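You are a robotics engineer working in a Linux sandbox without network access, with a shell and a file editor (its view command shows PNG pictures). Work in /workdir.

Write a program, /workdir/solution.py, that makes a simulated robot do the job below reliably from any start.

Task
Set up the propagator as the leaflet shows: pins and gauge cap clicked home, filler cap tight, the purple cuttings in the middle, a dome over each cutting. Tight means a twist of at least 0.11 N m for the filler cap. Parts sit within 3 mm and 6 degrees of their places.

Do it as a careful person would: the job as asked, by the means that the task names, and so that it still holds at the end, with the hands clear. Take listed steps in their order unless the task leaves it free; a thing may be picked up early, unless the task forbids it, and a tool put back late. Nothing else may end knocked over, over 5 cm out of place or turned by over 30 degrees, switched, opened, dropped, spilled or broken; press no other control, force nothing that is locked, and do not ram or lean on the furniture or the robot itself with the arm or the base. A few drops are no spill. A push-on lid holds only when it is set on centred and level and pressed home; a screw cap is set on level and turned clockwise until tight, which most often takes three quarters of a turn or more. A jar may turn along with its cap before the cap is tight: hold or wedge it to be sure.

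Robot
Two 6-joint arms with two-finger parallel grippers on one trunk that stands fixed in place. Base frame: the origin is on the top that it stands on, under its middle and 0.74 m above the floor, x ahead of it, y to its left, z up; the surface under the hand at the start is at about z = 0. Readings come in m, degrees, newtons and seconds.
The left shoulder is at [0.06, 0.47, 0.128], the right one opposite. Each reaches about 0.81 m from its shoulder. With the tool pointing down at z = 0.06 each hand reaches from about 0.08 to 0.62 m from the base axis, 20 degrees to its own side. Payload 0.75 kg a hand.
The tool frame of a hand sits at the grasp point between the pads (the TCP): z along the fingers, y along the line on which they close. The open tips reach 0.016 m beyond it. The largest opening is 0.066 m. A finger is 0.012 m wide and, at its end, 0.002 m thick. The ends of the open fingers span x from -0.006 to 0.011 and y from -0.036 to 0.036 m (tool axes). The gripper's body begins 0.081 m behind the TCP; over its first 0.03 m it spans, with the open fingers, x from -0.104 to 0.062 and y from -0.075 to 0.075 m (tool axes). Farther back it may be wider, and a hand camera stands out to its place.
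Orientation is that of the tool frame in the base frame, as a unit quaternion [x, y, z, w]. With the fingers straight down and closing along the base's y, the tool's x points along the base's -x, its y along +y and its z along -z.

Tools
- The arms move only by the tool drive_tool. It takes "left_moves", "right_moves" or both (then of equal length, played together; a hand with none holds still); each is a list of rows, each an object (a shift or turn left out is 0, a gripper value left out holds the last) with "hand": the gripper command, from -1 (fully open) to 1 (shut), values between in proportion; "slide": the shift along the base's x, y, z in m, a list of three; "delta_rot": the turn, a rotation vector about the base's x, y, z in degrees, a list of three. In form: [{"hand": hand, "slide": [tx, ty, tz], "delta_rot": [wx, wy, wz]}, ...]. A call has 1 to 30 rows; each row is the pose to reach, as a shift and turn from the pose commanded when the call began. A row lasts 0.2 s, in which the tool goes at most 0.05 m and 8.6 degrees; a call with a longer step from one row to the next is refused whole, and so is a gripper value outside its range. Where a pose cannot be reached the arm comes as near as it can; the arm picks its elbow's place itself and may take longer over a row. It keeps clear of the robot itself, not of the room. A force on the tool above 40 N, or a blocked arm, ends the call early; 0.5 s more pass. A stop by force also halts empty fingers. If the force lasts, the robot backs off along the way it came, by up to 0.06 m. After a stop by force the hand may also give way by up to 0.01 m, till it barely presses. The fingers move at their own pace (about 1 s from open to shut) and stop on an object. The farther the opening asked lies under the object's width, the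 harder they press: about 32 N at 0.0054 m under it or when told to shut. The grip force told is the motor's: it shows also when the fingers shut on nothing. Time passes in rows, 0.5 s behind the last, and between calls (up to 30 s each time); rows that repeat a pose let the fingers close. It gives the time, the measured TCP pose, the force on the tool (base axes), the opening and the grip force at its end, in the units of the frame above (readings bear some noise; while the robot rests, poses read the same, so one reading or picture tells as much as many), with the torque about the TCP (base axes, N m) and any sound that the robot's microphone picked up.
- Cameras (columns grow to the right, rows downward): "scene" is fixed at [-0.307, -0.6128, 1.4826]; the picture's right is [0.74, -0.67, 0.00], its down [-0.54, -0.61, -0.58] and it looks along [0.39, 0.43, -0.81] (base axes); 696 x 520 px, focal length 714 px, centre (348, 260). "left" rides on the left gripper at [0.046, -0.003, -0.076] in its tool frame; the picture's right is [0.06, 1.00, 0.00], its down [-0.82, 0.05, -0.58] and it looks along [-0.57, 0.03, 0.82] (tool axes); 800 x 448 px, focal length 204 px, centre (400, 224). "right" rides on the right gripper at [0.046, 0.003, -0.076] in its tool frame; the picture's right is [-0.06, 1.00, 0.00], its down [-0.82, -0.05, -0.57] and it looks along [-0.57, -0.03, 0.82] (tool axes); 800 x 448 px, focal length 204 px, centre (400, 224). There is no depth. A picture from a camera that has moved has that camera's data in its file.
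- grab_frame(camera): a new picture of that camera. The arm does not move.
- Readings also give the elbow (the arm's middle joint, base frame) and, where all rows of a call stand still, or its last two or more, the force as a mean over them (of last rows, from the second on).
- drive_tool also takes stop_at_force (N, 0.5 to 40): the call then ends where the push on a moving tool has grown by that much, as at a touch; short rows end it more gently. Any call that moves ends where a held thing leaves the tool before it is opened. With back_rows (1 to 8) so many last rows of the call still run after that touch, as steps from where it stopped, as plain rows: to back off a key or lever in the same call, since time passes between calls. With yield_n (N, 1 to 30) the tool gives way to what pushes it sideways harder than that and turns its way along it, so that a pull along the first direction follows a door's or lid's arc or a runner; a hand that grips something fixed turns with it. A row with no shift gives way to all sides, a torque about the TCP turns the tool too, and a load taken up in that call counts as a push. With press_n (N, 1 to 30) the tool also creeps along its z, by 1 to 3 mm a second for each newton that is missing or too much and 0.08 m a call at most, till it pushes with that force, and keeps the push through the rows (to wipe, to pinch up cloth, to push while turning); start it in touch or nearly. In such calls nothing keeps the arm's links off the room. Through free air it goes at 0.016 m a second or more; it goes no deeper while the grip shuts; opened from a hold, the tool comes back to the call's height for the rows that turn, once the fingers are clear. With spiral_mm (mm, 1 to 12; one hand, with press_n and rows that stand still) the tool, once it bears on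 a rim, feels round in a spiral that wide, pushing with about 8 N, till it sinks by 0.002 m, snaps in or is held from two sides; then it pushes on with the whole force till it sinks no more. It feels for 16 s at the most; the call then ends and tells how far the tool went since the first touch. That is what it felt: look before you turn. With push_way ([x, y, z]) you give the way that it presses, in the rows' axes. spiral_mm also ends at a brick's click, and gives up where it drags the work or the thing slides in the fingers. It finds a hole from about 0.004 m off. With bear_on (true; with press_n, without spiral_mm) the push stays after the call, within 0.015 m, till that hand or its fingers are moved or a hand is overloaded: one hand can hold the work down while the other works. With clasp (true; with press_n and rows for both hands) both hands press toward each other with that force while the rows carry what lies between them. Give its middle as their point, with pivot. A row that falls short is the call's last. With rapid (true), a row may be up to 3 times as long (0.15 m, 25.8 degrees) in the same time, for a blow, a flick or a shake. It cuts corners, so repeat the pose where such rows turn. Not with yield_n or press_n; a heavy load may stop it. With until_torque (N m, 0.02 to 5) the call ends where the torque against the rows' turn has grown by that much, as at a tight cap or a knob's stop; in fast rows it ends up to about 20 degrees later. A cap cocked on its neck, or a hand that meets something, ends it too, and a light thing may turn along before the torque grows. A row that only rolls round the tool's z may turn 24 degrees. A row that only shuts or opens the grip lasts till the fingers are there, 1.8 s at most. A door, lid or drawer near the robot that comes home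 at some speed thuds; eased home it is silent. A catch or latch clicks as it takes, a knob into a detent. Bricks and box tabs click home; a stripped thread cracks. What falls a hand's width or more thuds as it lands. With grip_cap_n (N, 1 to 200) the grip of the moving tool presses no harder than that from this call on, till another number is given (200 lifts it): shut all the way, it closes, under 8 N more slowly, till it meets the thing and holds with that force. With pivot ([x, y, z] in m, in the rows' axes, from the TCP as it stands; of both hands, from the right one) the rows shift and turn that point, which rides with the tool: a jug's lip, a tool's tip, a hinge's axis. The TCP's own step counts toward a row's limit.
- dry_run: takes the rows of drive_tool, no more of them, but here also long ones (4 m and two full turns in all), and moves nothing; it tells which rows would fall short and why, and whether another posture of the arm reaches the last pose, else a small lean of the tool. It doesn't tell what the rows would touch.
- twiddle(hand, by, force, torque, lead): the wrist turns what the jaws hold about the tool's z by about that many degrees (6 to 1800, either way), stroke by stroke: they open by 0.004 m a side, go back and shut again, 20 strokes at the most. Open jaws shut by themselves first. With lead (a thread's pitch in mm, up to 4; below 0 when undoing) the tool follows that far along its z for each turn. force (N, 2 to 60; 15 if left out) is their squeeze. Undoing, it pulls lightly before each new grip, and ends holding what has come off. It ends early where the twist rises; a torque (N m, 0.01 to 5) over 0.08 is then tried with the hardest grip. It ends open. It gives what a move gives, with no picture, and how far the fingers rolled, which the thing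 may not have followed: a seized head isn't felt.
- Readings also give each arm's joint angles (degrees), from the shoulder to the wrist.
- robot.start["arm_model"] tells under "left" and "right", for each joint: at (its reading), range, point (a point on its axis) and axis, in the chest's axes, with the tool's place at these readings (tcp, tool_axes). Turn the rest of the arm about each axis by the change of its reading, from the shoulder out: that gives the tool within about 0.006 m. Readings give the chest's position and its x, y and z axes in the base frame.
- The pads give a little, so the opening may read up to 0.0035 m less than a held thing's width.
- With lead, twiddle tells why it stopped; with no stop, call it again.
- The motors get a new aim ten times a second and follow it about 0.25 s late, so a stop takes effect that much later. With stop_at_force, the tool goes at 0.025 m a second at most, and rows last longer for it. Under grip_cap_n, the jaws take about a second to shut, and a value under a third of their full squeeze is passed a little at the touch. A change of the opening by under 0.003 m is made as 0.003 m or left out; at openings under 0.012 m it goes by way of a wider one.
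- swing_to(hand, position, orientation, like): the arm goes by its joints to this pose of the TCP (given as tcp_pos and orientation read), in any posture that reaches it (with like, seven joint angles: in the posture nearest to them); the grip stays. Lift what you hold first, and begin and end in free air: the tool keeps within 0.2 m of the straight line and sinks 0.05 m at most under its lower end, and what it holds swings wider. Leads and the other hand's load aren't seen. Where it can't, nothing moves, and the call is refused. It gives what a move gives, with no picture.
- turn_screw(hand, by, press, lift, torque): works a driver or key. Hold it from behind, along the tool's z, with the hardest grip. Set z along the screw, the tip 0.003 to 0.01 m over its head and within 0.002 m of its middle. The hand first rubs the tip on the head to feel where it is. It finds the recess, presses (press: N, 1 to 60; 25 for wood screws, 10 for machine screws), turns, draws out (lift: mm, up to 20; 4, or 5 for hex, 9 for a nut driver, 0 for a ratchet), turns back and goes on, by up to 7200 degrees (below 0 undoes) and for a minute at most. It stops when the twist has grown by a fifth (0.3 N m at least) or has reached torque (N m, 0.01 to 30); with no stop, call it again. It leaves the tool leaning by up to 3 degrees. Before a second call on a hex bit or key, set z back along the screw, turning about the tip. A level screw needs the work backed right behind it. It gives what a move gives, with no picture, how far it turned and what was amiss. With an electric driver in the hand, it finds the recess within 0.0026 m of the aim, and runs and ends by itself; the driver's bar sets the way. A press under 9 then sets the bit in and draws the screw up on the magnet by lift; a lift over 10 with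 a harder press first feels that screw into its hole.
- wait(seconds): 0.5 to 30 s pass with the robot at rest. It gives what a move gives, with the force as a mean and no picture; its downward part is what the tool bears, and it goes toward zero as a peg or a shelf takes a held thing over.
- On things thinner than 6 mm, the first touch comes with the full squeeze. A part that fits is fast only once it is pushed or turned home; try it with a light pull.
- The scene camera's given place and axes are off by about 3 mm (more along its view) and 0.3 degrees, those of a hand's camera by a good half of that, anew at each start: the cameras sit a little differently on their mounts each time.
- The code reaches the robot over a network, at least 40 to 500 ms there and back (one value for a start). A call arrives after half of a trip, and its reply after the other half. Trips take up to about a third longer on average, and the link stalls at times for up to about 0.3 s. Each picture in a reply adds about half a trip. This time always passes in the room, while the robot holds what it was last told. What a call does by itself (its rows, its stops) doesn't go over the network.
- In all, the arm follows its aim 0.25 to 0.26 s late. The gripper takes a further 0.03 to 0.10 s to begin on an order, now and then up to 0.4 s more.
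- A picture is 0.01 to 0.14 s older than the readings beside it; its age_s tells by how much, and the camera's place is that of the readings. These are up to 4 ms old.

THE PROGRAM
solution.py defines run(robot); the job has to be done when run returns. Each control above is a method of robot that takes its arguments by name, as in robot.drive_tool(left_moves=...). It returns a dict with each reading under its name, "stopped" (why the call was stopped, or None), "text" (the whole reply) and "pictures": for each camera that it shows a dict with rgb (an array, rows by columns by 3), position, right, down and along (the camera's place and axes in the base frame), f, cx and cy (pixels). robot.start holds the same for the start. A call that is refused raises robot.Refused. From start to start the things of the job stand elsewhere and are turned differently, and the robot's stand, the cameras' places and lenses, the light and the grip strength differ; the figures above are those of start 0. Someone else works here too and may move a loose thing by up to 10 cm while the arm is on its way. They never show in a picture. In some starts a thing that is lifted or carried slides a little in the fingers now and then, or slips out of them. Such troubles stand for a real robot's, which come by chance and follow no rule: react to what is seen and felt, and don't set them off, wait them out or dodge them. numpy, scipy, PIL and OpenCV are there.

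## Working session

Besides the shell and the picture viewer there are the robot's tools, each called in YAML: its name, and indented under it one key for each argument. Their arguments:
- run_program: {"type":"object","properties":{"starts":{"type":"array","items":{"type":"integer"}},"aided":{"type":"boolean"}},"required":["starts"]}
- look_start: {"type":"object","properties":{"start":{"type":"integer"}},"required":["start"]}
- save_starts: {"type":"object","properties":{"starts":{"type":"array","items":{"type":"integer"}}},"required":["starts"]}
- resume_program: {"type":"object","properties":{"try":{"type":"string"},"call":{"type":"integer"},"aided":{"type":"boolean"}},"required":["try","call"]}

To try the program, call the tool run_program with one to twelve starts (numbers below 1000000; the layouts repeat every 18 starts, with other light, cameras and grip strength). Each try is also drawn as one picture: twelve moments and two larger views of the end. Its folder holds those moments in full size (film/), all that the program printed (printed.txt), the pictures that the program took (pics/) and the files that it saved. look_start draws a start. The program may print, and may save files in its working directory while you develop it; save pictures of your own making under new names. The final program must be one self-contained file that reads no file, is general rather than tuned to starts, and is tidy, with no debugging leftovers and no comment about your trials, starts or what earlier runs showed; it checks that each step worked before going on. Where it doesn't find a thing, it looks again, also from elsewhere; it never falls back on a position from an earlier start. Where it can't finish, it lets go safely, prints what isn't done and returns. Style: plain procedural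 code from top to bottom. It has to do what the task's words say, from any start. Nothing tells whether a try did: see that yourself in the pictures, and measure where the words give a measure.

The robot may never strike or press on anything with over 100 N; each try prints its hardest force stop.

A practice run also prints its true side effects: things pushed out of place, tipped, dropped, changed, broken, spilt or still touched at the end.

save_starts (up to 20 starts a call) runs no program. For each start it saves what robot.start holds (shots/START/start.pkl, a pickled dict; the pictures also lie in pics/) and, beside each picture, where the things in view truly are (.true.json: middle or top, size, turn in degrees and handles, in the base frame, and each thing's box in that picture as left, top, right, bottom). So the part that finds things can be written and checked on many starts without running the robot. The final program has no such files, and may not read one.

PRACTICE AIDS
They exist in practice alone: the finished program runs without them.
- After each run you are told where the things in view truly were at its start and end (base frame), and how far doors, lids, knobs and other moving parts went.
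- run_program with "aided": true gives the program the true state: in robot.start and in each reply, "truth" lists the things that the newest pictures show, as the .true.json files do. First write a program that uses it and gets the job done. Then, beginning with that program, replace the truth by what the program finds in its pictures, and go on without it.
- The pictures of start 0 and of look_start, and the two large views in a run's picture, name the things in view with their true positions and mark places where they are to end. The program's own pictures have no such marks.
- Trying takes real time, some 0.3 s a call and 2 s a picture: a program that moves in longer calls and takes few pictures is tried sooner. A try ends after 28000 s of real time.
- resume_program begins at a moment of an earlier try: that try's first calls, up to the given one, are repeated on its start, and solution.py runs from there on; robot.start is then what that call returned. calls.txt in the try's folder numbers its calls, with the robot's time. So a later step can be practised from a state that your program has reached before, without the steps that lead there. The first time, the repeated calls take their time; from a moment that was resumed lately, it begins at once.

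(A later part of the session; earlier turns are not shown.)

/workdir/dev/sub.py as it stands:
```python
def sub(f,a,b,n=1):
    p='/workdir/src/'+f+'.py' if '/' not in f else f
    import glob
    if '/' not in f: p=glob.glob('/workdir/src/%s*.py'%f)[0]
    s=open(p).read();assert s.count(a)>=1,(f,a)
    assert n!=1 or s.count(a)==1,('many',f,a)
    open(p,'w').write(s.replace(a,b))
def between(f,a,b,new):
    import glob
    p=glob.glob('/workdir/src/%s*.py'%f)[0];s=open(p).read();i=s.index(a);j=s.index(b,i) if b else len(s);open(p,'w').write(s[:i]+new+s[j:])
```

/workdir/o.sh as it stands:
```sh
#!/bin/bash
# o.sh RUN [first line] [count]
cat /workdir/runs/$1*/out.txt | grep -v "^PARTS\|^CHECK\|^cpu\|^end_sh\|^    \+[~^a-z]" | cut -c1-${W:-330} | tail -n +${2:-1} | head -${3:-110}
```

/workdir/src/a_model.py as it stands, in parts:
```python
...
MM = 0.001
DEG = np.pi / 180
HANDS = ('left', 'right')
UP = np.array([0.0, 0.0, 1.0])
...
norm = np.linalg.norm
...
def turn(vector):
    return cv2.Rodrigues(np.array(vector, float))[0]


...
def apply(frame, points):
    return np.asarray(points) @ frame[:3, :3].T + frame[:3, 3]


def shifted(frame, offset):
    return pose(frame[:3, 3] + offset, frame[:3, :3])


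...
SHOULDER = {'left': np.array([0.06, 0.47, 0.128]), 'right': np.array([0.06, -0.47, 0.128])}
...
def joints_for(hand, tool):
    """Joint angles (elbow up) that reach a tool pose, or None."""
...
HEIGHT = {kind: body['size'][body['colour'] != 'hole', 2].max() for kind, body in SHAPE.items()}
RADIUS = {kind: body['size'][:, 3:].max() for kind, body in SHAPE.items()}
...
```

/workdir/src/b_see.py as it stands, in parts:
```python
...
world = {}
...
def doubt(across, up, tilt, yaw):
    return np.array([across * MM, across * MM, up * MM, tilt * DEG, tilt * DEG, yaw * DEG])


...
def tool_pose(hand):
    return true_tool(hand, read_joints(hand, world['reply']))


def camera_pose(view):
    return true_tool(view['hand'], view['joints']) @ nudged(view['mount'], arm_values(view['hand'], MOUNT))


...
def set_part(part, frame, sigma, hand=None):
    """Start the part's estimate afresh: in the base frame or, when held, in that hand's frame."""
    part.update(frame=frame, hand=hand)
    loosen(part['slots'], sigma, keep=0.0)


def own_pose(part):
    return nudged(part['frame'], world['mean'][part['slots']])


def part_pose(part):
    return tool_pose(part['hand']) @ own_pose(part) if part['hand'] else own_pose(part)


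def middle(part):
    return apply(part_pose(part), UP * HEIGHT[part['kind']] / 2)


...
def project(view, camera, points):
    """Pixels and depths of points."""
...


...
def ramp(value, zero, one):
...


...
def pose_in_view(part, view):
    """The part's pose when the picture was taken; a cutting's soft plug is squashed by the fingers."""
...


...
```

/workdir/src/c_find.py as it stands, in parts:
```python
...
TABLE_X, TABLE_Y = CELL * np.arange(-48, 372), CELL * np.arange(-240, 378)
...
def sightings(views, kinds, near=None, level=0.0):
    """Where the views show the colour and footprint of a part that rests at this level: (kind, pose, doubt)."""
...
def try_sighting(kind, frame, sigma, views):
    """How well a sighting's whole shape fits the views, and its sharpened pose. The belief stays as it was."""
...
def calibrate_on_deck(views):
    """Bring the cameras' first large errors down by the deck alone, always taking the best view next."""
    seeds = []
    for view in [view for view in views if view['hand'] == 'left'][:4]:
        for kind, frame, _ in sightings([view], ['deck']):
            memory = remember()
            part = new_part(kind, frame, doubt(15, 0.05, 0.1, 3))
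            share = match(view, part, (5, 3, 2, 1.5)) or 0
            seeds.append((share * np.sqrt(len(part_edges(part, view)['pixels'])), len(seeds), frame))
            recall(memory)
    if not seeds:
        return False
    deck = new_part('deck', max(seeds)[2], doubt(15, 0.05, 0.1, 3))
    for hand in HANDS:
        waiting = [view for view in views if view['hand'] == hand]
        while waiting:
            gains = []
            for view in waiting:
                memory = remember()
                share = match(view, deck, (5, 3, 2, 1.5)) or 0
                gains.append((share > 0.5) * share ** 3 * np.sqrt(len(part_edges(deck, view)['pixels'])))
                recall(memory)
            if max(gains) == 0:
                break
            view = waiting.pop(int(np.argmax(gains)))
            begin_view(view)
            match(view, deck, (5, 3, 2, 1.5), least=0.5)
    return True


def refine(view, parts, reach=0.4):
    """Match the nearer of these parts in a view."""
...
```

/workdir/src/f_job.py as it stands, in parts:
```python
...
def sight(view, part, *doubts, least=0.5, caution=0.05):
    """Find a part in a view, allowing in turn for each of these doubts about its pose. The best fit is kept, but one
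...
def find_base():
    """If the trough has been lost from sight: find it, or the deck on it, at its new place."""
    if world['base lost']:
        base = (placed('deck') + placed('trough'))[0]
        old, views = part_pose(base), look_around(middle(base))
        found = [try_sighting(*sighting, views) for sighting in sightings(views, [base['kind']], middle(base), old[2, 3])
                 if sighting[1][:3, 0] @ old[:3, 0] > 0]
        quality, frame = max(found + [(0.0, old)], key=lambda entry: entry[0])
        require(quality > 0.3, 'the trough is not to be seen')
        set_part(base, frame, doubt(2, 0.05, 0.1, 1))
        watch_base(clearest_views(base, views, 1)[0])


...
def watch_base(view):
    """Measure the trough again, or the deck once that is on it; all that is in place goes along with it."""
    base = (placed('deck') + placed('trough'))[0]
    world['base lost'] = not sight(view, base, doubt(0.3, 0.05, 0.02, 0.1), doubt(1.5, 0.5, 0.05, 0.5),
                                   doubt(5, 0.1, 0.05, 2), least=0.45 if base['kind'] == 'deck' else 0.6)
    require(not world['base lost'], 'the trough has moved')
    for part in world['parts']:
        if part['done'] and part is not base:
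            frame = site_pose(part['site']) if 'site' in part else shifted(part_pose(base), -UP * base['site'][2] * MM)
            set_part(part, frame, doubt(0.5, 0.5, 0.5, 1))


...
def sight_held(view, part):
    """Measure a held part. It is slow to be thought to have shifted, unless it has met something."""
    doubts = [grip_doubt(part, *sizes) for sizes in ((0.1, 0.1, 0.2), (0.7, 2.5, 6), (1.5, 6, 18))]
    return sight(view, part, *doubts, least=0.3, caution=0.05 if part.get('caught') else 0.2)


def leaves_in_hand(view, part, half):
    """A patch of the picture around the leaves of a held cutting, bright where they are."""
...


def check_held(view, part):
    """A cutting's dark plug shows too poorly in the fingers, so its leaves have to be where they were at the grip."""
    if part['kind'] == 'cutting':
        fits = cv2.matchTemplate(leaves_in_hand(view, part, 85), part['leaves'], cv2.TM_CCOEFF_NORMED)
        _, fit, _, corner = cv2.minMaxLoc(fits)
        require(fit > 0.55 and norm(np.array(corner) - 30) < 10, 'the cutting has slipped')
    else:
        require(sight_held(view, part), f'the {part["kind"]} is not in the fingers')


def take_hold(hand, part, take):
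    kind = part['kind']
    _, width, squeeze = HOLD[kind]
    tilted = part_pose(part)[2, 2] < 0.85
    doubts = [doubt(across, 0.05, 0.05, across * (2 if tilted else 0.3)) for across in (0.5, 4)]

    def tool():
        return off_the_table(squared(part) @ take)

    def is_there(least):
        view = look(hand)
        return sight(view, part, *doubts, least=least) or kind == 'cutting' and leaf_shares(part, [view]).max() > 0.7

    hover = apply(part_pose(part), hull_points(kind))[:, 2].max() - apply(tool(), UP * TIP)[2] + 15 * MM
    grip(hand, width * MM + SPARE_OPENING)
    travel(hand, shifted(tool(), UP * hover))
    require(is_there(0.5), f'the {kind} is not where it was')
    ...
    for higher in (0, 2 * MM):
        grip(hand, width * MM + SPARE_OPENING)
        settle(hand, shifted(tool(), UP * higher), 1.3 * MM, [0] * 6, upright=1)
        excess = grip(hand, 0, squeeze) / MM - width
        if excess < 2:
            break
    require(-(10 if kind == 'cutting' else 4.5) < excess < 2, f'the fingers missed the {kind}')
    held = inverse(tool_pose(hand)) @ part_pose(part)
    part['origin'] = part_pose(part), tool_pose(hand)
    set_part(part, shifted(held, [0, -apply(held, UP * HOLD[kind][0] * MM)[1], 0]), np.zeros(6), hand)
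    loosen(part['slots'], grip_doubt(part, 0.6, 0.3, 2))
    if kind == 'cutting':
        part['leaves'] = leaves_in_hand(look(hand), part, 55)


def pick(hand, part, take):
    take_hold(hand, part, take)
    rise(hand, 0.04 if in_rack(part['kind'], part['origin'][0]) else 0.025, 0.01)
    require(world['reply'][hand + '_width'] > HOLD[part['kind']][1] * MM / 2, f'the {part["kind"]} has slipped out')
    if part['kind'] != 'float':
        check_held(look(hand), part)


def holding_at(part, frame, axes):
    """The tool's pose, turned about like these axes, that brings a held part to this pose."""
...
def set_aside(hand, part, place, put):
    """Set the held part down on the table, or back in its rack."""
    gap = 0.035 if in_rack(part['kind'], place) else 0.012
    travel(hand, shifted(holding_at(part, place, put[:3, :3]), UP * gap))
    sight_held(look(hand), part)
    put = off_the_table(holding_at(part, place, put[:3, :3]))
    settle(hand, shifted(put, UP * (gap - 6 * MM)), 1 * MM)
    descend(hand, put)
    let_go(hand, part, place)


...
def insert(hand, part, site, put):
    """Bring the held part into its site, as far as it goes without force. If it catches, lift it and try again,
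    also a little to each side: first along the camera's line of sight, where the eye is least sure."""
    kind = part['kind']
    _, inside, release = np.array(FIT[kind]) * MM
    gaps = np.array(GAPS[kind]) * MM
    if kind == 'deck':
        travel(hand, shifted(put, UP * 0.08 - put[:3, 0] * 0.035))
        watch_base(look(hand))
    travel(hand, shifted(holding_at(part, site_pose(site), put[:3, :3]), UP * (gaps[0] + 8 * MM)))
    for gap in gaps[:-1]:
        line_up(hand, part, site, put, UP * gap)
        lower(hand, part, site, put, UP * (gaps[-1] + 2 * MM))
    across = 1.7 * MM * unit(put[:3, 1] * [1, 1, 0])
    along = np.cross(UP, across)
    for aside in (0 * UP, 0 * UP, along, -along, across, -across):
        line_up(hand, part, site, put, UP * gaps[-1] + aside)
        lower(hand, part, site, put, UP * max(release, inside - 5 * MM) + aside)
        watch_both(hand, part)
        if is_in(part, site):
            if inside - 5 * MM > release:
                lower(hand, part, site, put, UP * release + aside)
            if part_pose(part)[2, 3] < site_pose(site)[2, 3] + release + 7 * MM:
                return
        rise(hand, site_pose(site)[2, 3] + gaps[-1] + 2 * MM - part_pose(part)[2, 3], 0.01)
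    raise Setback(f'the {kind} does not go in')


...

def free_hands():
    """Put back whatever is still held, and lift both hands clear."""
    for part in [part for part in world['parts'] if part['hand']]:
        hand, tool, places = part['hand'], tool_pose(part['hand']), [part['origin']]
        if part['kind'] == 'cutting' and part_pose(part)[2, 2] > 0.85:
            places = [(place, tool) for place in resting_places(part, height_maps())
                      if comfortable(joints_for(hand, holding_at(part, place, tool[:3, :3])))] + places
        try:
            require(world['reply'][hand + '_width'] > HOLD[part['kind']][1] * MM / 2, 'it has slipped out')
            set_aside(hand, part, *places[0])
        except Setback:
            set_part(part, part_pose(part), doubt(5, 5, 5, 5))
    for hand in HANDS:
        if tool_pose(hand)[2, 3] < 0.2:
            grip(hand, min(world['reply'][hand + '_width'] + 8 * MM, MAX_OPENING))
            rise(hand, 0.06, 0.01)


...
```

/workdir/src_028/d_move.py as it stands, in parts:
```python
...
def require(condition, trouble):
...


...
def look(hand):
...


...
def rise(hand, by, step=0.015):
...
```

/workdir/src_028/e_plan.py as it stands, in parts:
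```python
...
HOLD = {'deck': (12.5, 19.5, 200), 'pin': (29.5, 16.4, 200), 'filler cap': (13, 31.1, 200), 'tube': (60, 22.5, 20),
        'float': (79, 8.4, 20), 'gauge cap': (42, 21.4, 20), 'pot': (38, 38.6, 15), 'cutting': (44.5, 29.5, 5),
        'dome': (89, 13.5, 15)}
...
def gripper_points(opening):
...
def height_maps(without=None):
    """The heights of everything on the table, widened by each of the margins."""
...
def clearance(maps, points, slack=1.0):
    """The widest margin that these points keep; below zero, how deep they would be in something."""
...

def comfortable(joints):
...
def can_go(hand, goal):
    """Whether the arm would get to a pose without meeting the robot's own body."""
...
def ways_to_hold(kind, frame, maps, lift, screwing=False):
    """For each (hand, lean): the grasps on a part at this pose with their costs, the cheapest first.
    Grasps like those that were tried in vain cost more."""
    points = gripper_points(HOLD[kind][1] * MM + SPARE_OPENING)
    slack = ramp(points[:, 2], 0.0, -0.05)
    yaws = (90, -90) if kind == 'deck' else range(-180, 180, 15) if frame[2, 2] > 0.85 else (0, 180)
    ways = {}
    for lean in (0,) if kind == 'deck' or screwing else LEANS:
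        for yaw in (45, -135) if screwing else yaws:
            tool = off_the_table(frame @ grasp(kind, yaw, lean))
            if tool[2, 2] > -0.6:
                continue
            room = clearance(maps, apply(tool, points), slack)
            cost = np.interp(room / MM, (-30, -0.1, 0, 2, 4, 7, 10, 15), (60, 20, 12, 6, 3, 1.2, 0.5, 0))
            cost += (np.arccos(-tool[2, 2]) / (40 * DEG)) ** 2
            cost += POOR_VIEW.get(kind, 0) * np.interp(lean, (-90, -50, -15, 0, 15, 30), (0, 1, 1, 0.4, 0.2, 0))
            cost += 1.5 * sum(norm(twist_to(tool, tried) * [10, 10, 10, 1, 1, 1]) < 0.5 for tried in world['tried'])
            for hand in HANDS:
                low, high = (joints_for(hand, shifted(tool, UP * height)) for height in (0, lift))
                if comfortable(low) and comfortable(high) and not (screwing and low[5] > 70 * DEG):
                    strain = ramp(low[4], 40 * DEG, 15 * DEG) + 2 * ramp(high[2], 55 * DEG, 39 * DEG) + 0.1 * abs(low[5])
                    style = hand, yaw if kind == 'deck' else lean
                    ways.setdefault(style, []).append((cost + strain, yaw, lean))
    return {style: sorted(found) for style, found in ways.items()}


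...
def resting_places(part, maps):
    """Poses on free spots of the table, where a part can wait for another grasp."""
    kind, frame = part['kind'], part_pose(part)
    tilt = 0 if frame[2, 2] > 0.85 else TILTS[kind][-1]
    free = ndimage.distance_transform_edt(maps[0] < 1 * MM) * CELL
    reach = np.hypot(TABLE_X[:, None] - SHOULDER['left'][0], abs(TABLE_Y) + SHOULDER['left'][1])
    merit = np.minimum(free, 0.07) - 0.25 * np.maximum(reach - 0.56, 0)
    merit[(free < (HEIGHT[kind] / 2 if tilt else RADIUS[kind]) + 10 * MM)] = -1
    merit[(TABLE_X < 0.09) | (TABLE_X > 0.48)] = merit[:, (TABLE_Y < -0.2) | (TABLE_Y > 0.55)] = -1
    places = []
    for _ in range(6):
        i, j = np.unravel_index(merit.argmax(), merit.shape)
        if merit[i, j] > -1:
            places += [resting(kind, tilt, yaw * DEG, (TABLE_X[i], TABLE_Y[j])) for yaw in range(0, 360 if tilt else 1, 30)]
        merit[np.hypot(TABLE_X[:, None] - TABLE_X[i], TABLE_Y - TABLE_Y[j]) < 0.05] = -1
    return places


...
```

```bash
cd /workdir && for s in 20 21 22 23 24 26; do echo "## $s"; awk "/INSTALL \('pin'/,/INSTALL \('filler/" runs/028_start$s/out.txt | grep -v "^CHECK\|shut\|push\|INSTALL\|^cpu\|MISFIT\|heard: snap\|lower \[0. 0. 9" | cut -c1-150; done
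```

```text
## 20
PLAN 129 v36 pin@[ 237 -100    8] ax[-0.71  0.71 -0.02] left take yaw134 tilt41 put yaw92 tilt49 
  lined 158 v40 [-0.09 -0.62 27.87]
  BLOCKED 161 [1.6, -2.3, 1.2]
  lower [ 0.  0. 12.] off [-0.3  -0.51 20.94]
  lined 172 v43 [ 0.2  -0.35 25.05]
  BLOCKED 174 [1.7, -3.4, 0.2]
  lower [ 0.  0. 12.] off [-0.17  0.33 20.93]
  lined 183 v46 [ 1.42 -0.25 28.04]
  BLOCKED 186 [-0.9, 2.6, -1.9]
  lower [ 0. -2. 12.] off [ 2.34  0.69 20.95]
  lined 197 v49 [-2.28  0.18 24.8 ]
  lower [-0.  2. 12.] off [-1.97  0.96 13.55]
  lower [-0.  2.  9.] off [-1.41 -0.73 11.4 ]
PLAN 221 v53 pin@[  91 -157    8] ax[ 0.91 -0.41 -0.01] right take yaw-24 tilt0 put yaw59 tilt0 via [ 0.081 -0.104  0.008]
PLAN 245 v57 pin@[ 90 -88   8] ax[0.5  0.87 0.  ] right take yaw59 tilt40 put yaw17 tilt49 
  lined 267 v61 [ 0.21 -0.45 27.74]
  BLOCKED 270 [-0.2, -3.5, -1.6]
  lower [ 0.  0. 12.] off [-0.81  0.02 19.62]
  lined 285 v65 [ 0.17  0.05 24.6 ]
  BLOCKED 287 [-0.7, -7.3, -1.7]
  lower [ 0.  0. 12.] off [-1.81  1.46 20.52]
  lined 302 v69 [ 0.77 -1.7  24.55]
  lower [-2. -0. 12.] off [-0.68 -0.91 14.93]
  lower [-2. -0.  9.] off [-0.09  1.17 14.21]
## 21
PLAN 128 v36 pin@[ 77 159   8] ax[-0.14 -0.99 -0.02] left take yaw-98 tilt1 put yaw0 tilt0 via [0.072 0.08  0.008]
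PLAN 152 v40 pin@[90 80  8] ax[1. 0. 0.] left take yaw0 tilt40 put yaw93 tilt50 
  lined 183 v46 [ 0.14 -0.03 27.25]
  lower [ 0.  0. 12.] off [ 1.17 -0.11 13.98]
PLAN 207 v50 pin@[247 -46   8] ax[-0.99 -0.1  -0.01] right take yaw5 tilt0 put yaw30 tilt0 via [ 0.106 -0.085  0.008]
PLAN 231 v54 pin@[ 90 -94   8] ax[-0.87 -0.5   0.  ] right take yaw-150 tilt40 put yaw-11 tilt50 
  v54 see pin [0.96]  [-0.   1.9 -0.5] [ 0.2 -0.3  0.6]
   [248 drive_tool] right hand out of reach, approached as far as the arm can: row 13 (row 13: the arm would meet the robot's body; short by 0.008 m a
!! 249 v56 the right arm did not get through; trying again
SEARCH 258 v58 pin {}
  after search ['pin@[320 363  65]', 'pin@[ 91 -91   8] ax[-0.86 -0.51 -0.02]'] []
   [272 dry_run] right hand would fall short: row 7, 8, 9, 10, 11, 12, 13, 14, 15, 16, 17, 18 (row 7: the arm would meet the robot's body; short by 0.
PLAN 274 v62 pin@[ 91 -91   8] ax[-0.86 -0.51 -0.02] right take yaw-149 tilt1 put yaw150 tilt0 via [ 0.26  -0.005  0.008]
PLAN 299 v66 pin@[244   4   8] ax[-0.87  0.5   0.  ] right take yaw150 tilt40 put yaw18 tilt50 
  lined 334 v72 [-0.09  0.03 28.88]
  BLOCKED 337 [0.8, -1.7, -1.8]
  lower [ 0.  0. 12.] off [-1.02  0.45 20.58]
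  lined 346 v75 [ 0.25 -0.24 27.59]
  BLOCKED 349 [1.1, 5.4, 0.1]
  lower [ 0.  0. 12.] off [-0.69  0.22 20.82]
  lined 358 v78 [ 0.98 -1.9  27.49]
  lower [-2. -1. 12.] off [ 0.05 -0.78 16.38]
  BLOCKED 364 [-0.2, -2.4, -1.1]
  lower [-2. -1.  9.] off [-0.49 -0.38 15.99]
## 22
PLAN 129 v36 pin@[ 357 -236    8] ax[ 0.44  0.9  -0.  ] right take yaw-116 tilt0 put yaw149 tilt0 via [0.074 0.073 0.008]
  BLOCKED 152 [0.4, -0.6, -1.6]
PLAN 158 v40 pin@[90 64  8] ax[ 0.87 -0.5   0.  ] left take yaw-30 tilt40 put yaw-104 tilt49 
  v40 see pin [0.98]  [ 1.8 -0.5 -0.1] [0.3 0.5 0. ]
  lined 184 v44 [-0.47  0.43 25.01]
  lower [ 0.  0. 12.] off [-0.7   0.49 14.71]
PLAN 206 v48 pin@[  67 -236    8] ax[ 0.94 -0.35 -0.01] right take yaw159 tilt0 put yaw149 tilt0 via [0.074 0.073 0.008]
  v50 held pin [0.96]  [ 0.4 -0.3 -1.8] [ 0.  -1.4  0.1]
  BLOCKED 228 [-0.3, -10.3, -2.8]
PLAN 234 v52 pin@[90 64  8] ax[ 0.87 -0.5   0.  ] left take yaw-30 tilt40 put yaw-14 tilt50 
  v52 see pin [0.0, 0.0, 0.0] FAIL [0. 0. 0.] [0. 0. 0.]
!! 239 v52 the pin is not where it was; trying again
SEARCH 241 v53 pin {}
  after search ['pin@[347 277  65]', 'pin@[161  25   7] ax[ 0.96 -0.29 -0.03]'] []
PLAN 256 v57 pin@[161  25   7] ax[ 0.96 -0.29 -0.03] left take yaw-17 tilt1 put yaw0 tilt0 via [0.072 0.064 0.008]
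PLAN 282 v61 pin@[90 64  8] ax[1. 0. 0.] left take yaw0 tilt40 put yaw-119 tilt49 
  v61 see pin [1.0]  [ 0.6 -1.4 -0.1] [-0.   0.5  0.7]
  lined 307 v65 [-0.37  0.16 26.36]
  lower [ 0.  0. 12.] off [-0.63  0.94 15.91]
  BLOCKED 312 [-4.9, 5.6, -3.8]
## 23
PLAN 130 v36 pin@[121  69   9] ax[ 0.99 -0.15 -0.  ] left take yaw-8 tilt0 put yaw-90 tilt0 via [0.14  0.102 0.008]
  v38 held pin [0.38, 0.97, 0.98, 0.98]  [ 0.  -2.1 -1.2] [ 0.1  1.6 -0.4]
PLAN 155 v40 pin@[140  84   8] ax[-0. -1.  0.] left take yaw-90 tilt40 put yaw86 tilt50 
  v40 see pin [0.62, 0.95, 0.95]  [-1.  -3.9  0.4] [0.6 0.  0.1]
  v42 held pin [0.43, 0.85, 0.97, 0.95]  [ 0.4 -2.3 -1.6] [ 0.5 -1.4 -0.8]
  lined 179 v44 [ 0.01 -0.02 26.63]
  lower [ 0.  0. 12.] off [-0.33  0.06 14.56]
  v46 see deck [0.72, 0.72, 0.73, 0.73]  [-1.5  0.7  0.1] [-0.1  0.   0.2]
PLAN 205 v48 pin@[ 105 -170    8] ax[-1.    0.03 -0.01] right take yaw178 tilt40 put yaw11 tilt49 
  lined 237 v52 [-0.7  -0.22 25.06]
  BLOCKED 239 [2.6, 9.6, -2.2]
  lower [ 0.  0. 12.] off [-0.4   1.3  14.73]
## 24
PLAN 129 v36 pin@[266 -78   8] ax[-0.   -1.   -0.01] right take yaw89 tilt0 put yaw89 tilt0 via [0.148 0.1   0.008]
PLAN 155 v40 pin@[148  82   8] ax[-0. -1.  0.] left take yaw-90 tilt40 put yaw93 tilt49 
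  v40 see pin [0.33, 0.96, 0.96]  [5.6 2.9 0. ] [ 0.6 -0.  -0.9]
  lined 179 v44 [ 0.28  0.02 28.41]
  lower [ 0.  0. 12.] off [ 0.14 -0.4  14.52]
PLAN 203 v48 pin@[  92 -115    8] ax[ 0.83 -0.56  0.01] right take yaw-34 tilt0 put yaw59 tilt0 via [ 0.081 -0.104  0.008]
  v50 held pin [0.97]  [-0.   0.3 -1.2] [0.  2.4 0.3]
PLAN 227 v52 pin@[ 90 -88   8] ax[0.5  0.87 0.  ] right take yaw59 tilt40 put yaw18 tilt50 
  v52 see pin [0.99]  [-1.4  1.8  0.1] [-0.3  0.2 -0.4]
  lined 263 v58 [ 0.15 -0.23 25.01]
  BLOCKED 265 [-0.2, -3.3, -2.1]
  lower [ 0.  0. 12.] off [-0.63  1.54 19.68]
  lined 276 v61 [-0.26 -0.08 25.03]
  lower [ 0.  0. 12.] off [-0.27 -0.24 15.76]
  BLOCKED 281 [2.8, 11.0, 0.3]
## 26
   [128 dry_run] left hand would fall short: row 27 (row 27: the arm would meet the robot's body; short by 0.02 m and 0.0 degrees; no clear posture re
   [129 dry_run] left hand would fall short: row 27 (row 27: the arm would meet the robot's body; short by 0.006 m and 0.0 degrees; no clear posture r
PLAN 132 v36 pin@[85  1  8] ax[ 0.63  0.78 -0.02] right take yaw-129 tilt0 put yaw-29 tilt0 via [0.186 0.019 0.008]
  v39 held pin [0.42, 0.42, 0.95]  [-2.3  0.1 -0.3] [0.  0.1 0.2]
PLAN 162 v40 pin@[170  28   8] ax[-0.87  0.5   0.  ] left take yaw150 tilt40 put yaw95 tilt49 
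  v40 see pin [0.55, 0.98]  [ 1.8 -1.   0.3] [-0.2 -0.3 -0.2]
  lined 192 v44 [ 0.1  -0.47 26.76]
  lower [ 0.  0. 12.] off [ 0.37 -0.36 14.56]
PLAN 217 v48 pin@[ 247 -123    9] ax[-0.96  0.29 -0.01] right take yaw162 tilt40 put yaw20 tilt49 
  v48 see pin [0.01, 0.01, 0.01] FAIL [0. 0. 0.] [0. 0. 0.]
!! 222 v48 the pin is not where it was; trying again
SEARCH 224 v49 pin {}
  after search ['pin@[275 265  65]', 'pin@[204 -77   8] ax[-0.62  0.78 -0.04]'] []
PLAN 240 v53 pin@[204 -77   8] ax[-0.62  0.78 -0.04] left take yaw-51 tilt2 put yaw-29 tilt0 via [0.182 0.109 0.008]
PLAN 267 v57 pin@[166 118   8] ax[-0.87  0.5   0.  ] left take yaw150 tilt40 put yaw-24 tilt49 
  v57 see pin [0.57, 0.99]  [ 1.2 -2.  -0. ] [-0.3 -0.5 -0.2]
  lined 297 v61 [ 0.37 -0.64 26.56]
  lower [ 0.  0. 12.] off [ 0.77 -0.33 15.3 ]
  BLOCKED 302 [1.2, -2.2, -0.6]
```

View /workdir/runs/028_start22/film.png

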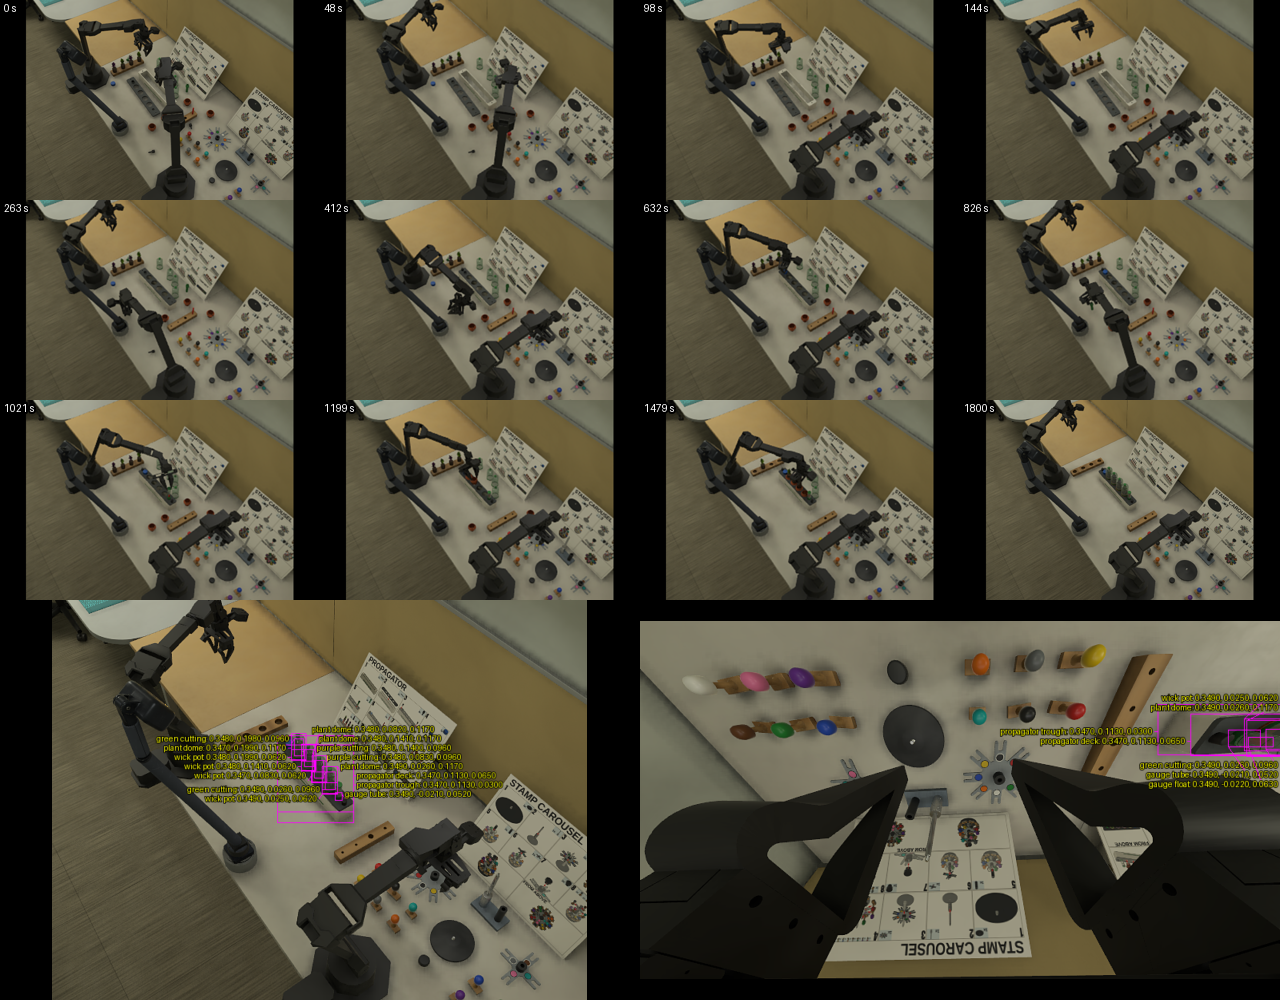

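```bash
cd /workdir/dev && python tx.py 028_start22 0 149-154 | cut -c1-260; python tx.py 028_start22 0 226-229 | cut -c1-260; cat tx.py; grep -h "robot's body\|itself" ../runs/02[678]*/out.txt | cut -c1-260 | head -12; cat ../runs/028_start22/printed.txt | head -20
```

```text
149 drive_tool r {} t 266.0 [0.0951, 0.0641, 0.0276] [0.966, -0.257, 0.009, -0.009] F [-0.9, 3.9, 4.6] M [-0.37, 0.09, -0.02] w 0.0154 []
150 drive_tool r {} t 267.1 [0.0952, 0.0639, 0.0273] [0.966, -0.258, 0.01, -0.009] F [-0.1, -2.9, 3.9] M [0.1, 0.05, 0.04] w 0.0154 []
151 drive_tool r {} t 268.8 [0.0951, 0.0641, 0.0273] [0.966, -0.257, 0.009, -0.009] F [-0.6, -5.3, 10.2] M [-0.32, 0.04, 0.0] w 0.0154 []
152 drive_tool r {} t 269.9 [0.0954, 0.0641, 0.0273] [0.966, -0.258, 0.01, -0.009] F [0.4, -0.6, -1.6] M [0.13, -0.08, -0.01] w 0.0154 []
153 drive_tool r {'grip_cap_n': 200} t 271.4 [0.0955, 0.0641, 0.0275] [0.966, -0.258, 0.01, -0.009] F [0.0, -1.1, -0.9] M [0.1, -0.05, -0.02] w 0.0304 []
154 drive_tool r {} t 273.5 [0.0965, 0.0633, 0.065] [0.966, -0.259, 0.01, -0.008] F [-0.1, 3.8, -6.6] M [0.33, -0.11, 0.04] w 0.0304 []
226 drive_tool r {} t 388.1 [0.095, 0.0633, 0.027] [0.965, -0.261, 0.016, -0.004] F [-0.7, 1.3, 9.3] M [-0.33, -0.02, -0.01] w 0.015 []
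227 drive_tool r {} t 389.8 [0.0956, 0.0649, 0.0269] [0.965, -0.26, 0.016, -0.008] F [-0.2, 3.9, 14.9] M [-0.48, 0.19, -0.02] w 0.015 []
228 drive_tool r {} t 390.9 [0.096, 0.0651, 0.0269] [0.965, -0.26, 0.016, -0.008] F [-0.3, -10.3, -2.8] M [0.29, -0.03, 0.0] w 0.015 []
229 drive_tool r {'grip_cap_n': 200} t 392.4 [0.096, 0.0651, 0.0271] [0.965, -0.26, 0.016, -0.008] F [0.3, -0.3, -0.9] M [0.1, -0.02, -0.01] w 0.0301 []
import pickle,glob,sys,numpy as np
# tx.py RUN call0 from to : compact replies
D=pickle.load(open(glob.glob('/workdir/runs/%s*/dev.pkl'%sys.argv[1])[0],'rb'));c0=int(sys.argv[2])
h='right'
for a in sys.argv[3:]:
  lo,hi=(a.split('-')*2)[:2]
  for i in range(int(lo),int(hi)+1):
    n,kw,r=D['log'][i-c0]
    if n in('grab_frame','dry_run'): continue
    h=kw.get('hand') or ('left' if 'left_moves' in kw else 'right' if 'right_moves' in kw else h)
    print(i,n,h[0],{k:v for k,v in kw.items() if 'moves' not in k and k not in('position','orientation','hand','push_way')},'t',r['time'],r[h+'_tcp_pos'],r[h+'_orientation'],'F',r[h+'_wrist_force'],'M',r[h+'_torque'],'w',r[h+'_width'],[ (k,v) for k,v in r.items() if not k.startswith(('left','right','chest','time','text')) and v])
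   [128 dry_run] left hand would fall short: row 18 (row 18: the arm would meet the robot's body; short by 0.015 m and 0.0 degrees; no clear posture reaches the last pose from here; it does with the tool turned by [9.0, 12.0, -1.0] degrees about the base axes)
   [774 dry_run] left hand would fall short: row 18 (row 18: the arm would meet the robot's body; short by 0.007 m and 0.0 degrees; no clear posture reaches the last pose from here; it does with the tool turned by [15.0, -3.0, 0.0] degrees about the base axes)
   [775 dry_run] left hand would fall short: row 16, 17, 18 (row 16: the arm would meet the robot's body; short by 0.007 m and 0.0 degrees; no clear posture reaches the last pose from here)
   [776 dry_run] left hand would fall short: row 17, 18 (row 17: the arm would meet the robot's body; short by 0.007 m and 0.0 degrees; no clear posture reaches the last pose from here; it does with the tool turned by [30.0, 2.0, 0.0] degrees about the base ax
   [793 dry_run] left hand would fall short: row 18 (row 18: the arm would meet the robot's body; short by 0.009 m and 0.0 degrees; no clear posture reaches the last pose from here; it does with the tool turned by [15.0, -3.0, 0.0] degrees about the base axes)
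   [794 dry_run] left hand would fall short: row 16, 17, 18 (row 16: the arm would meet the robot's body; short by 0.012 m and 0.0 degrees; no clear posture reaches the last pose from here)
   [795 dry_run] left hand would fall short: row 17, 18 (row 17: the arm would meet the robot's body; short by 0.008 m and 0.0 degrees; no clear posture reaches the last pose from here; it does with the tool turned by [30.0, 2.0, -1.0] degrees about the base a
   [812 dry_run] left hand would fall short: row 18 (row 18: the arm would meet the robot's body; short by 0.011 m and 0.0 degrees; no clear posture reaches the last pose from here; it does with the tool turned by [15.0, -3.0, 0.0] degrees about the base axes)
   [813 dry_run] left hand would fall short: row 16, 17, 18 (row 16: the arm would meet the robot's body; short by 0.012 m and 0.0 degrees; no clear posture reaches the last pose from here)
   [814 dry_run] left hand would fall short: row 17, 18 (row 17: the arm would meet the robot's body; short by 0.01 m and 0.0 degrees; no clear posture reaches the last pose from here; it does with the tool turned by [30.0, 2.0, 0.0] degrees about the base axe
   [831 dry_run] left hand would fall short: row 18 (row 18: the arm would meet the robot's body; short by 0.011 m and 0.0 degrees; no clear posture reaches the last pose from here; it does with the tool turned by [15.0, -3.0, 0.0] degrees about the base axes)
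   [832 dry_run] left hand would fall short: row 16, 17, 18 (row 16: the arm would meet the robot's body; short by 0.012 m and 0.0 degrees; no clear posture reaches the last pose from here)
ALL DONE
```

```bash
cd /workdir/dev && export OPENBLAS_NUM_THREADS=1; cat > /tmp/p1.py <<'EOF'
import sys;sys.path.insert(0,'/workdir/dev')
from sub import *
sub('e_',"""    merit[(free < (HEIGHT[kind] / 2 if tilt else RADIUS[kind]) + 10 * MM)] = -1
""","""    merit[free < (HEIGHT[kind] / 2 if tilt else RADIUS[kind]) + 10 * MM] = -1
    for foot, keep_off in ((np.zeros(2), 0.15), (SHOULDER['left'], 0.2), (SHOULDER['right'], 0.2)):
        merit[np.hypot(TABLE_X[:, None] - foot[0], TABLE_Y - foot[1]) < keep_off] = -1
""")
sub('e_',"""            cost += 1.5 * sum(""","""            cost += 2 * (kind == 'dome') * ramp(lean, 30, 50)
            cost += 1.5 * sum(""")
sub('f_',"""        found = [try_sighting(*sighting, views) for sighting in sightings(views, [base['kind']], middle(base), old[2, 3])
                 if sighting[1][:3, 0] @ old[:3, 0] > 0]
        quality, frame = max(found + [(0.0, old)], key=lambda entry: entry[0])
""","""        guesses = [(base['kind'], old, doubt(1, 0.05, 0.1, 0.3))] + sightings(views, [base['kind']], middle(base), old[2, 3])
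        quality, frame = max([try_sighting(*guess, views) for guess in guesses if guess[1][:3, 0] @ old[:3, 0] > 0],
                             key=lambda entry: entry[0])
""")
sub('f_',"""    world['base lost'] = not sight(view, base, doubt(0.3, 0.05, 0.02, 0.1), doubt(1.5, 0.5, 0.05, 0.5),
                                   doubt(5, 0.1, 0.05, 2), least=0.45 if base['kind'] == 'deck' else 0.6)
""","""    doubts = doubt(0.3, 0.05, 0.02, 0.1), doubt(1.5, 0.5, 0.05, 0.5), doubt(5, 0.1, 0.05, 2)
    world['base lost'] = sight(view, base, *doubts, least=0.4 if base['kind'] == 'deck' else 0.6) is False
""")
between('f_','def check_held','def take_hold','''def follow_leaves(view, part):
    """A cutting's dark plug shows too poorly in the fingers, so a slide is told by its leaves, which also sway a little."""
    fits = cv2.matchTemplate(leaves_in_hand(view, part, 85), part['leaves'], cv2.TM_CCOEFF_NORMED)
    _, fit, _, corner = cv2.minMaxLoc(fits)
    shift = np.array(corner) - 30
    if fit > 0.55 and norm(shift) > 8:
        high, low = project(view, camera_pose(view), apply(pose_in_view(part, view), [UP * 0.066, UP * 0.065]))[0]
        slide = np.clip(shift @ (low - high) / norm(low - high) ** 2, 0, 7)
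        part['frame'] = shifted(part['frame'], -slide * MM * own_pose(part)[:3, 2])
        part['leaves'] = leaves_in_hand(view, part, 55)
        shift = shift - slide * (low - high)
    return fit > 0.55 and norm(shift) < 10


def still_gripping(part):
    return world['reply'][part['hand'] + '_width'] > HOLD[part['kind']][1] * MM / 2


def check_held(view, part):
    require(still_gripping(part), f'the {part["kind"]} has slipped out')
    seen = follow_leaves(view, part) if part['kind'] == 'cutting' else sight_held(view, part) is not False
    require(seen, f'the {part["kind"]} has shifted in the fingers')


''')
sub('f_',"""    require(world['reply'][hand + '_width'] > HOLD[part['kind']][1] * MM / 2, f'the {part["kind"]} has slipped out')
""","""    require(still_gripping(part), f'the {part["kind"]} has slipped out')
""")
sub('f_',"""    part['origin'] = part_pose(part), tool_pose(hand)
""","""    part.update(origin=(part_pose(part), tool_pose(hand)), caught=False)
""")
sub('f_',"part.get('caught')","part['caught']")
sub('f_',"""    sight_held(look(hand), part)
    put = off""","""    view = look(hand)
    require(still_gripping(part), f'the {part["kind"]} has slipped out')
    if part['kind'] != 'cutting':
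        sight_held(view, part)
    refine(view, [other for other in world['parts'] if not other['hand'] and not other['done']], 0.25)
    put = off""")
sub('f_',"""                return
        rise(hand, site_pose""","""                return
        part['caught'] = True
        rise(hand, site_pose""")
between('f_','def free_hands','    for hand in HANDS:\n        if tool_pose(hand)[2, 3] < 0.2','''def way_back(part):
    """Where a held part can be put back, and the tool's pose for that: where it came from, but a cutting on the table."""
    hand, maps = part['hand'], height_maps()
    if part['kind'] == 'cutting' and part_pose(part)[2, 2] > 0.85:
        for place in resting_places(part, maps):
            for yaw in (0, 45, -45, 90, -90):
                put = holding_at(part, place, turn(UP * yaw * DEG) @ tool_pose(hand)[:3, :3])
                if (comfortable(joints_for(hand, put)) and clearance(maps, apply(put, gripper_points(0.05))) > 5 * MM
                        and can_go(hand, put)):
                    return place, put
    return part['origin']


def free_hands():
    """Put back whatever is still held, and lift both hands clear."""
    for part in [part for part in world['parts'] if part['hand']]:
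        try:
            require(still_gripping(part), 'it has slipped out')
            set_aside(part['hand'], part, *way_back(part))
        except Setback:
            set_part(part, part_pose(part), doubt(5, 5, 5, 5))
''')
EOF
python /tmp/p1.py; L=$(cd ..; grep -v "^PARTS\|^CHECK\|^cpu\|^end_sh\|^    \+[~^a-z]" runs/028_start26/out.txt | grep -n "INSTALL ('dome', -29" | cut -d: -f1); cd ..; W=150 ./o.sh 028_start26 $L 100 | grep -v "shut\|lined\|lower"
```

```text
== INSTALL ('dome', -29, 18.6)
PLAN 989 v181 dome@[428 156  46] left take yaw-44 tilt0 put yaw-54 tilt0 
  v181 see dome [0.57, 0.56, 0.58]  [-0.4 -0.   0. ] [ 0. -0. -0.]
  v182 see dome [0.54, 0.52, 0.52]  [-0.7  0.3 -0. ] [-0. -0. -0.]
  v184 held dome [0.33, 0.33, 0.49, 0.46] FAIL [0. 0. 0.] [0. 0. 0.]
!! 1006 v184 the dome is not in the fingers; trying again
   [1007 drive_tool] stopped in row 15 (left hand): the held thing left the tool; the commanded pose is now the measured one
SEARCH 1010 v185 dome {}
  after search ['dome@[473 398  46]', 'dome@[284 187 116]', 'dome@[434  69  46]', 'dome@[407 236  23] ax[-0.25  0.97 -0.  ]'] []
PLAN 1025 v189 dome@[434  69  46] left take yaw-44 tilt14 put yaw-24 tilt14 
  v189 see dome [0.56, 0.55, 0.5]  [-0.6  0.1 -0. ] [ 0. -0. -0.]
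  v190 see dome [0.53, 0.49, 0.53]  [ 0.2 -0.4 -0. ] [ 0.  0. -0.]
  v191 held dome [0.55, 0.56, 0.6, 0.6]  [-0.5 -0.3 -2.1] [ 0.2 -0.9 -0.1]
  v193 held dome [0.59, 0.57, 0.59, 0.58]  [-0.1 -0.3  0. ] [ 0.2 -0.  -0. ]
  MISFIT 1062 v196 dome [0.78 0.65 0.92] 
== INSTALL ('dome', 29, 18.6)
PLAN 1064 v197 dome@[407 236  23] ax[-0.25  0.97 -0.  ] left take yaw-75 tilt40 put yaw-144 tilt49 
  v197 see dome [0.72, 0.73, 0.75]  [ 0.4 -1.6 -0. ] [ 0.1 -0.  -0.1]
  v198 see dome [0.58, 0.72, 0.72]  [-1.6 -1.4 -0.1] [-0.1 -0.   0.3]
  v199 held dome [0.61, 0.79]  [-1.2 -0.8 -1.4] [ 0.3 -1.1  0.4]
  v200 held dome [0.32, 0.47, 0.47, 0.34] FAIL [0. 0. 0.] [0. 0. 0.]
!! 1084 v200 the dome is not in the fingers; trying again
  v201 held dome [0.17, 0.14, 0.09, 0.17] FAIL [0. 0. 0.] [0. 0. 0.]
SEARCH 1094 v202 dome {}
  after search ['dome@[473 397  46]', 'dome@[285 187 116]', 'dome@[290 129 117]', 'dome@[404 235  21] ax[-0.26  0.97 -0.01]'] []
PLAN 1109 v206 dome@[404 235  21] ax[-0.26  0.97 -0.01] left take yaw105 tilt48 put yaw-24 tilt41 
  v208 held dome [0.45, 0.47, 0.53, 0.54]  [0.2 0.2 1.1] [-0.1  0.7  0.1]
  v209 see deck [-1, -1, -1, -1] FAIL [0. 0. 0.] [0. 0. 0.]
!! 1131 v209 the trough has moved; trying again
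  v210 held dome [0.54, 0.53, 0.49, 0.5]  [-0.4 -0.  -0. ] [ 0.  -0.2 -0. ]
  v212 see deck [0.5, 0.67, 0.55, 0.56]  [ 7.  -0.1  0. ] [ 0.   0.  -1.1]
SEARCH 1155 v215 dome {}
  after search ['dome@[473 397  46]', 'dome@[288 186 116]', 'dome@[293 128 116]', 'dome@[406 236  21] ax[-0.24  0.97 -0.01]'] []
PLAN 1170 v219 dome@[406 236  21] ax[-0.24  0.97 -0.01] left take yaw-76 tilt40 put yaw35 tilt50 
  v219 see dome [0.66, 0.72, 0.75]  [ 0.6 -1.6  0.1] [ 0.  -0.  -0.2]
  v221 held dome [0.56, 0.57, 0.59, 0.45]  [-0.9 -1.5 -0.4] [ 0.5 -0.2  0.6]
  v222 held dome [0.42, 0.42, 0.39, 0.42]  [ 0.2  0.1 -0.4] [-0.  -0.1 -0. ]
  v222 see deck [-1, -1, -1, -1] FAIL [0. 0. 0.] [0. 0. 0.]
!! 1191 v222 the trough has moved; trying again
  v227 see deck [0.26, 0.56, 0.56, 0.54]  [-5.4 -0.6  0. ] [-0.  -0.  -0.3]
SEARCH 1214 v228 dome {}
  after search ['dome@[473 397  46]', 'dome@[281 186 116]', 'dome@[286 128 116]', 'dome@[406 234  21] ax[-0.24  0.97 -0.01]'] []
PLAN 1229 v232 dome@[406 234  21] ax[-0.24  0.97 -0.01] left take yaw-75 tilt0 put yaw-120 tilt0 via [ 0.067 -0.128  0.024]
  v234 held dome [0.76, 0.78]  [-1.7 -0.5  0.7] [0.  0.2 0.3]
PLAN 1257 v236 dome@[ 90 -88  24] ax[0.5  0.87 0.  ] right take yaw59 tilt40 put yaw94 tilt49 
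  v238 held dome [-1, -1, -1, -1] FAIL [0. 0. 0.] [0. 0. 0.]
!! 1273 v238 the dome is not in the fingers; trying again
SEARCH 1284 v240 dome {}
   [1286 drive_tool] right hand out of reach, approached as far as the arm can: row 14 (row 14: the arm would meet the robot's body; short by 0.011 m 
  after search ['dome@[473 397  46]', 'dome@[281 186 116]', 'dome@[286 128 116]', 'dome@[ 91 -87  22] ax[ 0.51  0.86 -0.  ]'] []
PLAN 1300 v244 dome@[ 91 -87  22] ax[ 0.51  0.86 -0.  ] right take yaw-120 tilt40 put yaw-70 tilt49 
  v246 held dome [0.68, 0.77]  [-0.8  1.9 -1. ] [-0.7 -0.8 -0.8]
  v247 held dome [0.29, 0.32, 0.34, 0.28] FAIL [0. 0. 0.] [0. 0. 0.]
!! 1321 v247 the dome is not in the fingers; trying again
  v248 held dome [0.29, 0.34, 0.63, 0.6]  [-0.6 -1.6  6.4] [0.6 2.7 0.7]
SEARCH 1332 v249 dome {}
   [1334 drive_tool] right hand out of reach, approached as far as the arm can: row 5 (row 5: the arm would meet the robot's body; short by 0.015 m an
  after search ['dome@[473 397  46]', 'dome@[281 186 116]', 'dome@[286 128 116]', 'dome@[ 84 -80  23] ax[ 0.55  0.84 -0.  ]'] []
PLAN 1348 v253 dome@[ 84 -80  23] ax[ 0.55  0.84 -0.  ] right take yaw56 tilt40 put yaw34 tilt49 
  v255 held dome [-1, -1, -1, -1] FAIL [0. 0. 0.] [0. 0. 0.]
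!! 1366 v255 the dome is not in the fingers; trying again
SEARCH 1375 v257 dome {}
  after search ['dome@[473 397  46]', 'dome@[281 186 116]', 'dome@[286 128 116]', 'dome@[ 84 -79  23] ax[ 0.55  0.83 -0.  ]'] []
PLAN 1391 v261 dome@[ 84 -79  23] ax[ 0.55  0.83 -0.  ] left take yaw-123 tilt48 put yaw-175 tilt41 
  v261 see dome [0.46, 0.69, 0.77]  [-3.  -4.3  0.2] [-0.4  0.2  0.2]
  v264 held dome [0.37, 0.37, 0.45, 0.41] FAIL [0. 0. 0.] [0. 0. 0.]
!! 1413 v264 the dome is not in the fingers; trying again
SEARCH 1423 v266 dome {}
  after search ['dome@[473 397  46]', 'dome@[281 186 116]', 'dome@[286 128 116]', 'dome@[ 81 -83  23] ax[0.55 0.83 0.  ]'] []
PLAN 1441 v270 dome@[ 81 -83  23] ax[0.55 0.83 0.  ] left take yaw-123 tilt47 put yaw64 tilt42 
  v270 see dome [0.46, 0.73, 0.79]  [-2.9 -3.8  0.1] [-0.2  0.1 -0.1]
  v273 held dome [0.39, 0.3, 0.4, 0.35]  [ 0.3  0.2 -0.1] [-0.2 -0.1 -0.1]
  v273 see deck [0.84, 0.85, 0.82, 0.85]  [ 2.  -0.1  0. ] [ 0. -0. -0.]
  v274 held dome [0.53, 0.53, 0.36, 0.4]  [-0.   0.  -0.2] [-0.  -0.2 -0. ]
  v275 held dome [0.62, 0.62, 0.89, 0.72]  [ 5.5 -0.7  7.6] [0.3 5.8 0.3]
  BLOCKED 1480 [-0.8, -0.1, -2.0]
  BLOCKED 1493 [3.7, -3.5, 1.7]
  v280 held dome [0.7, 0.7, 0.61, 0.77]  [-29.    0.8 -14.6] [ -0.4 -22.1  -0.5]
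  v282 held dome [0.47, 0.47, 0.46, 0.56]  [-0.2 -0.2 -0.1] [-0.  -0.1  0.2]
```

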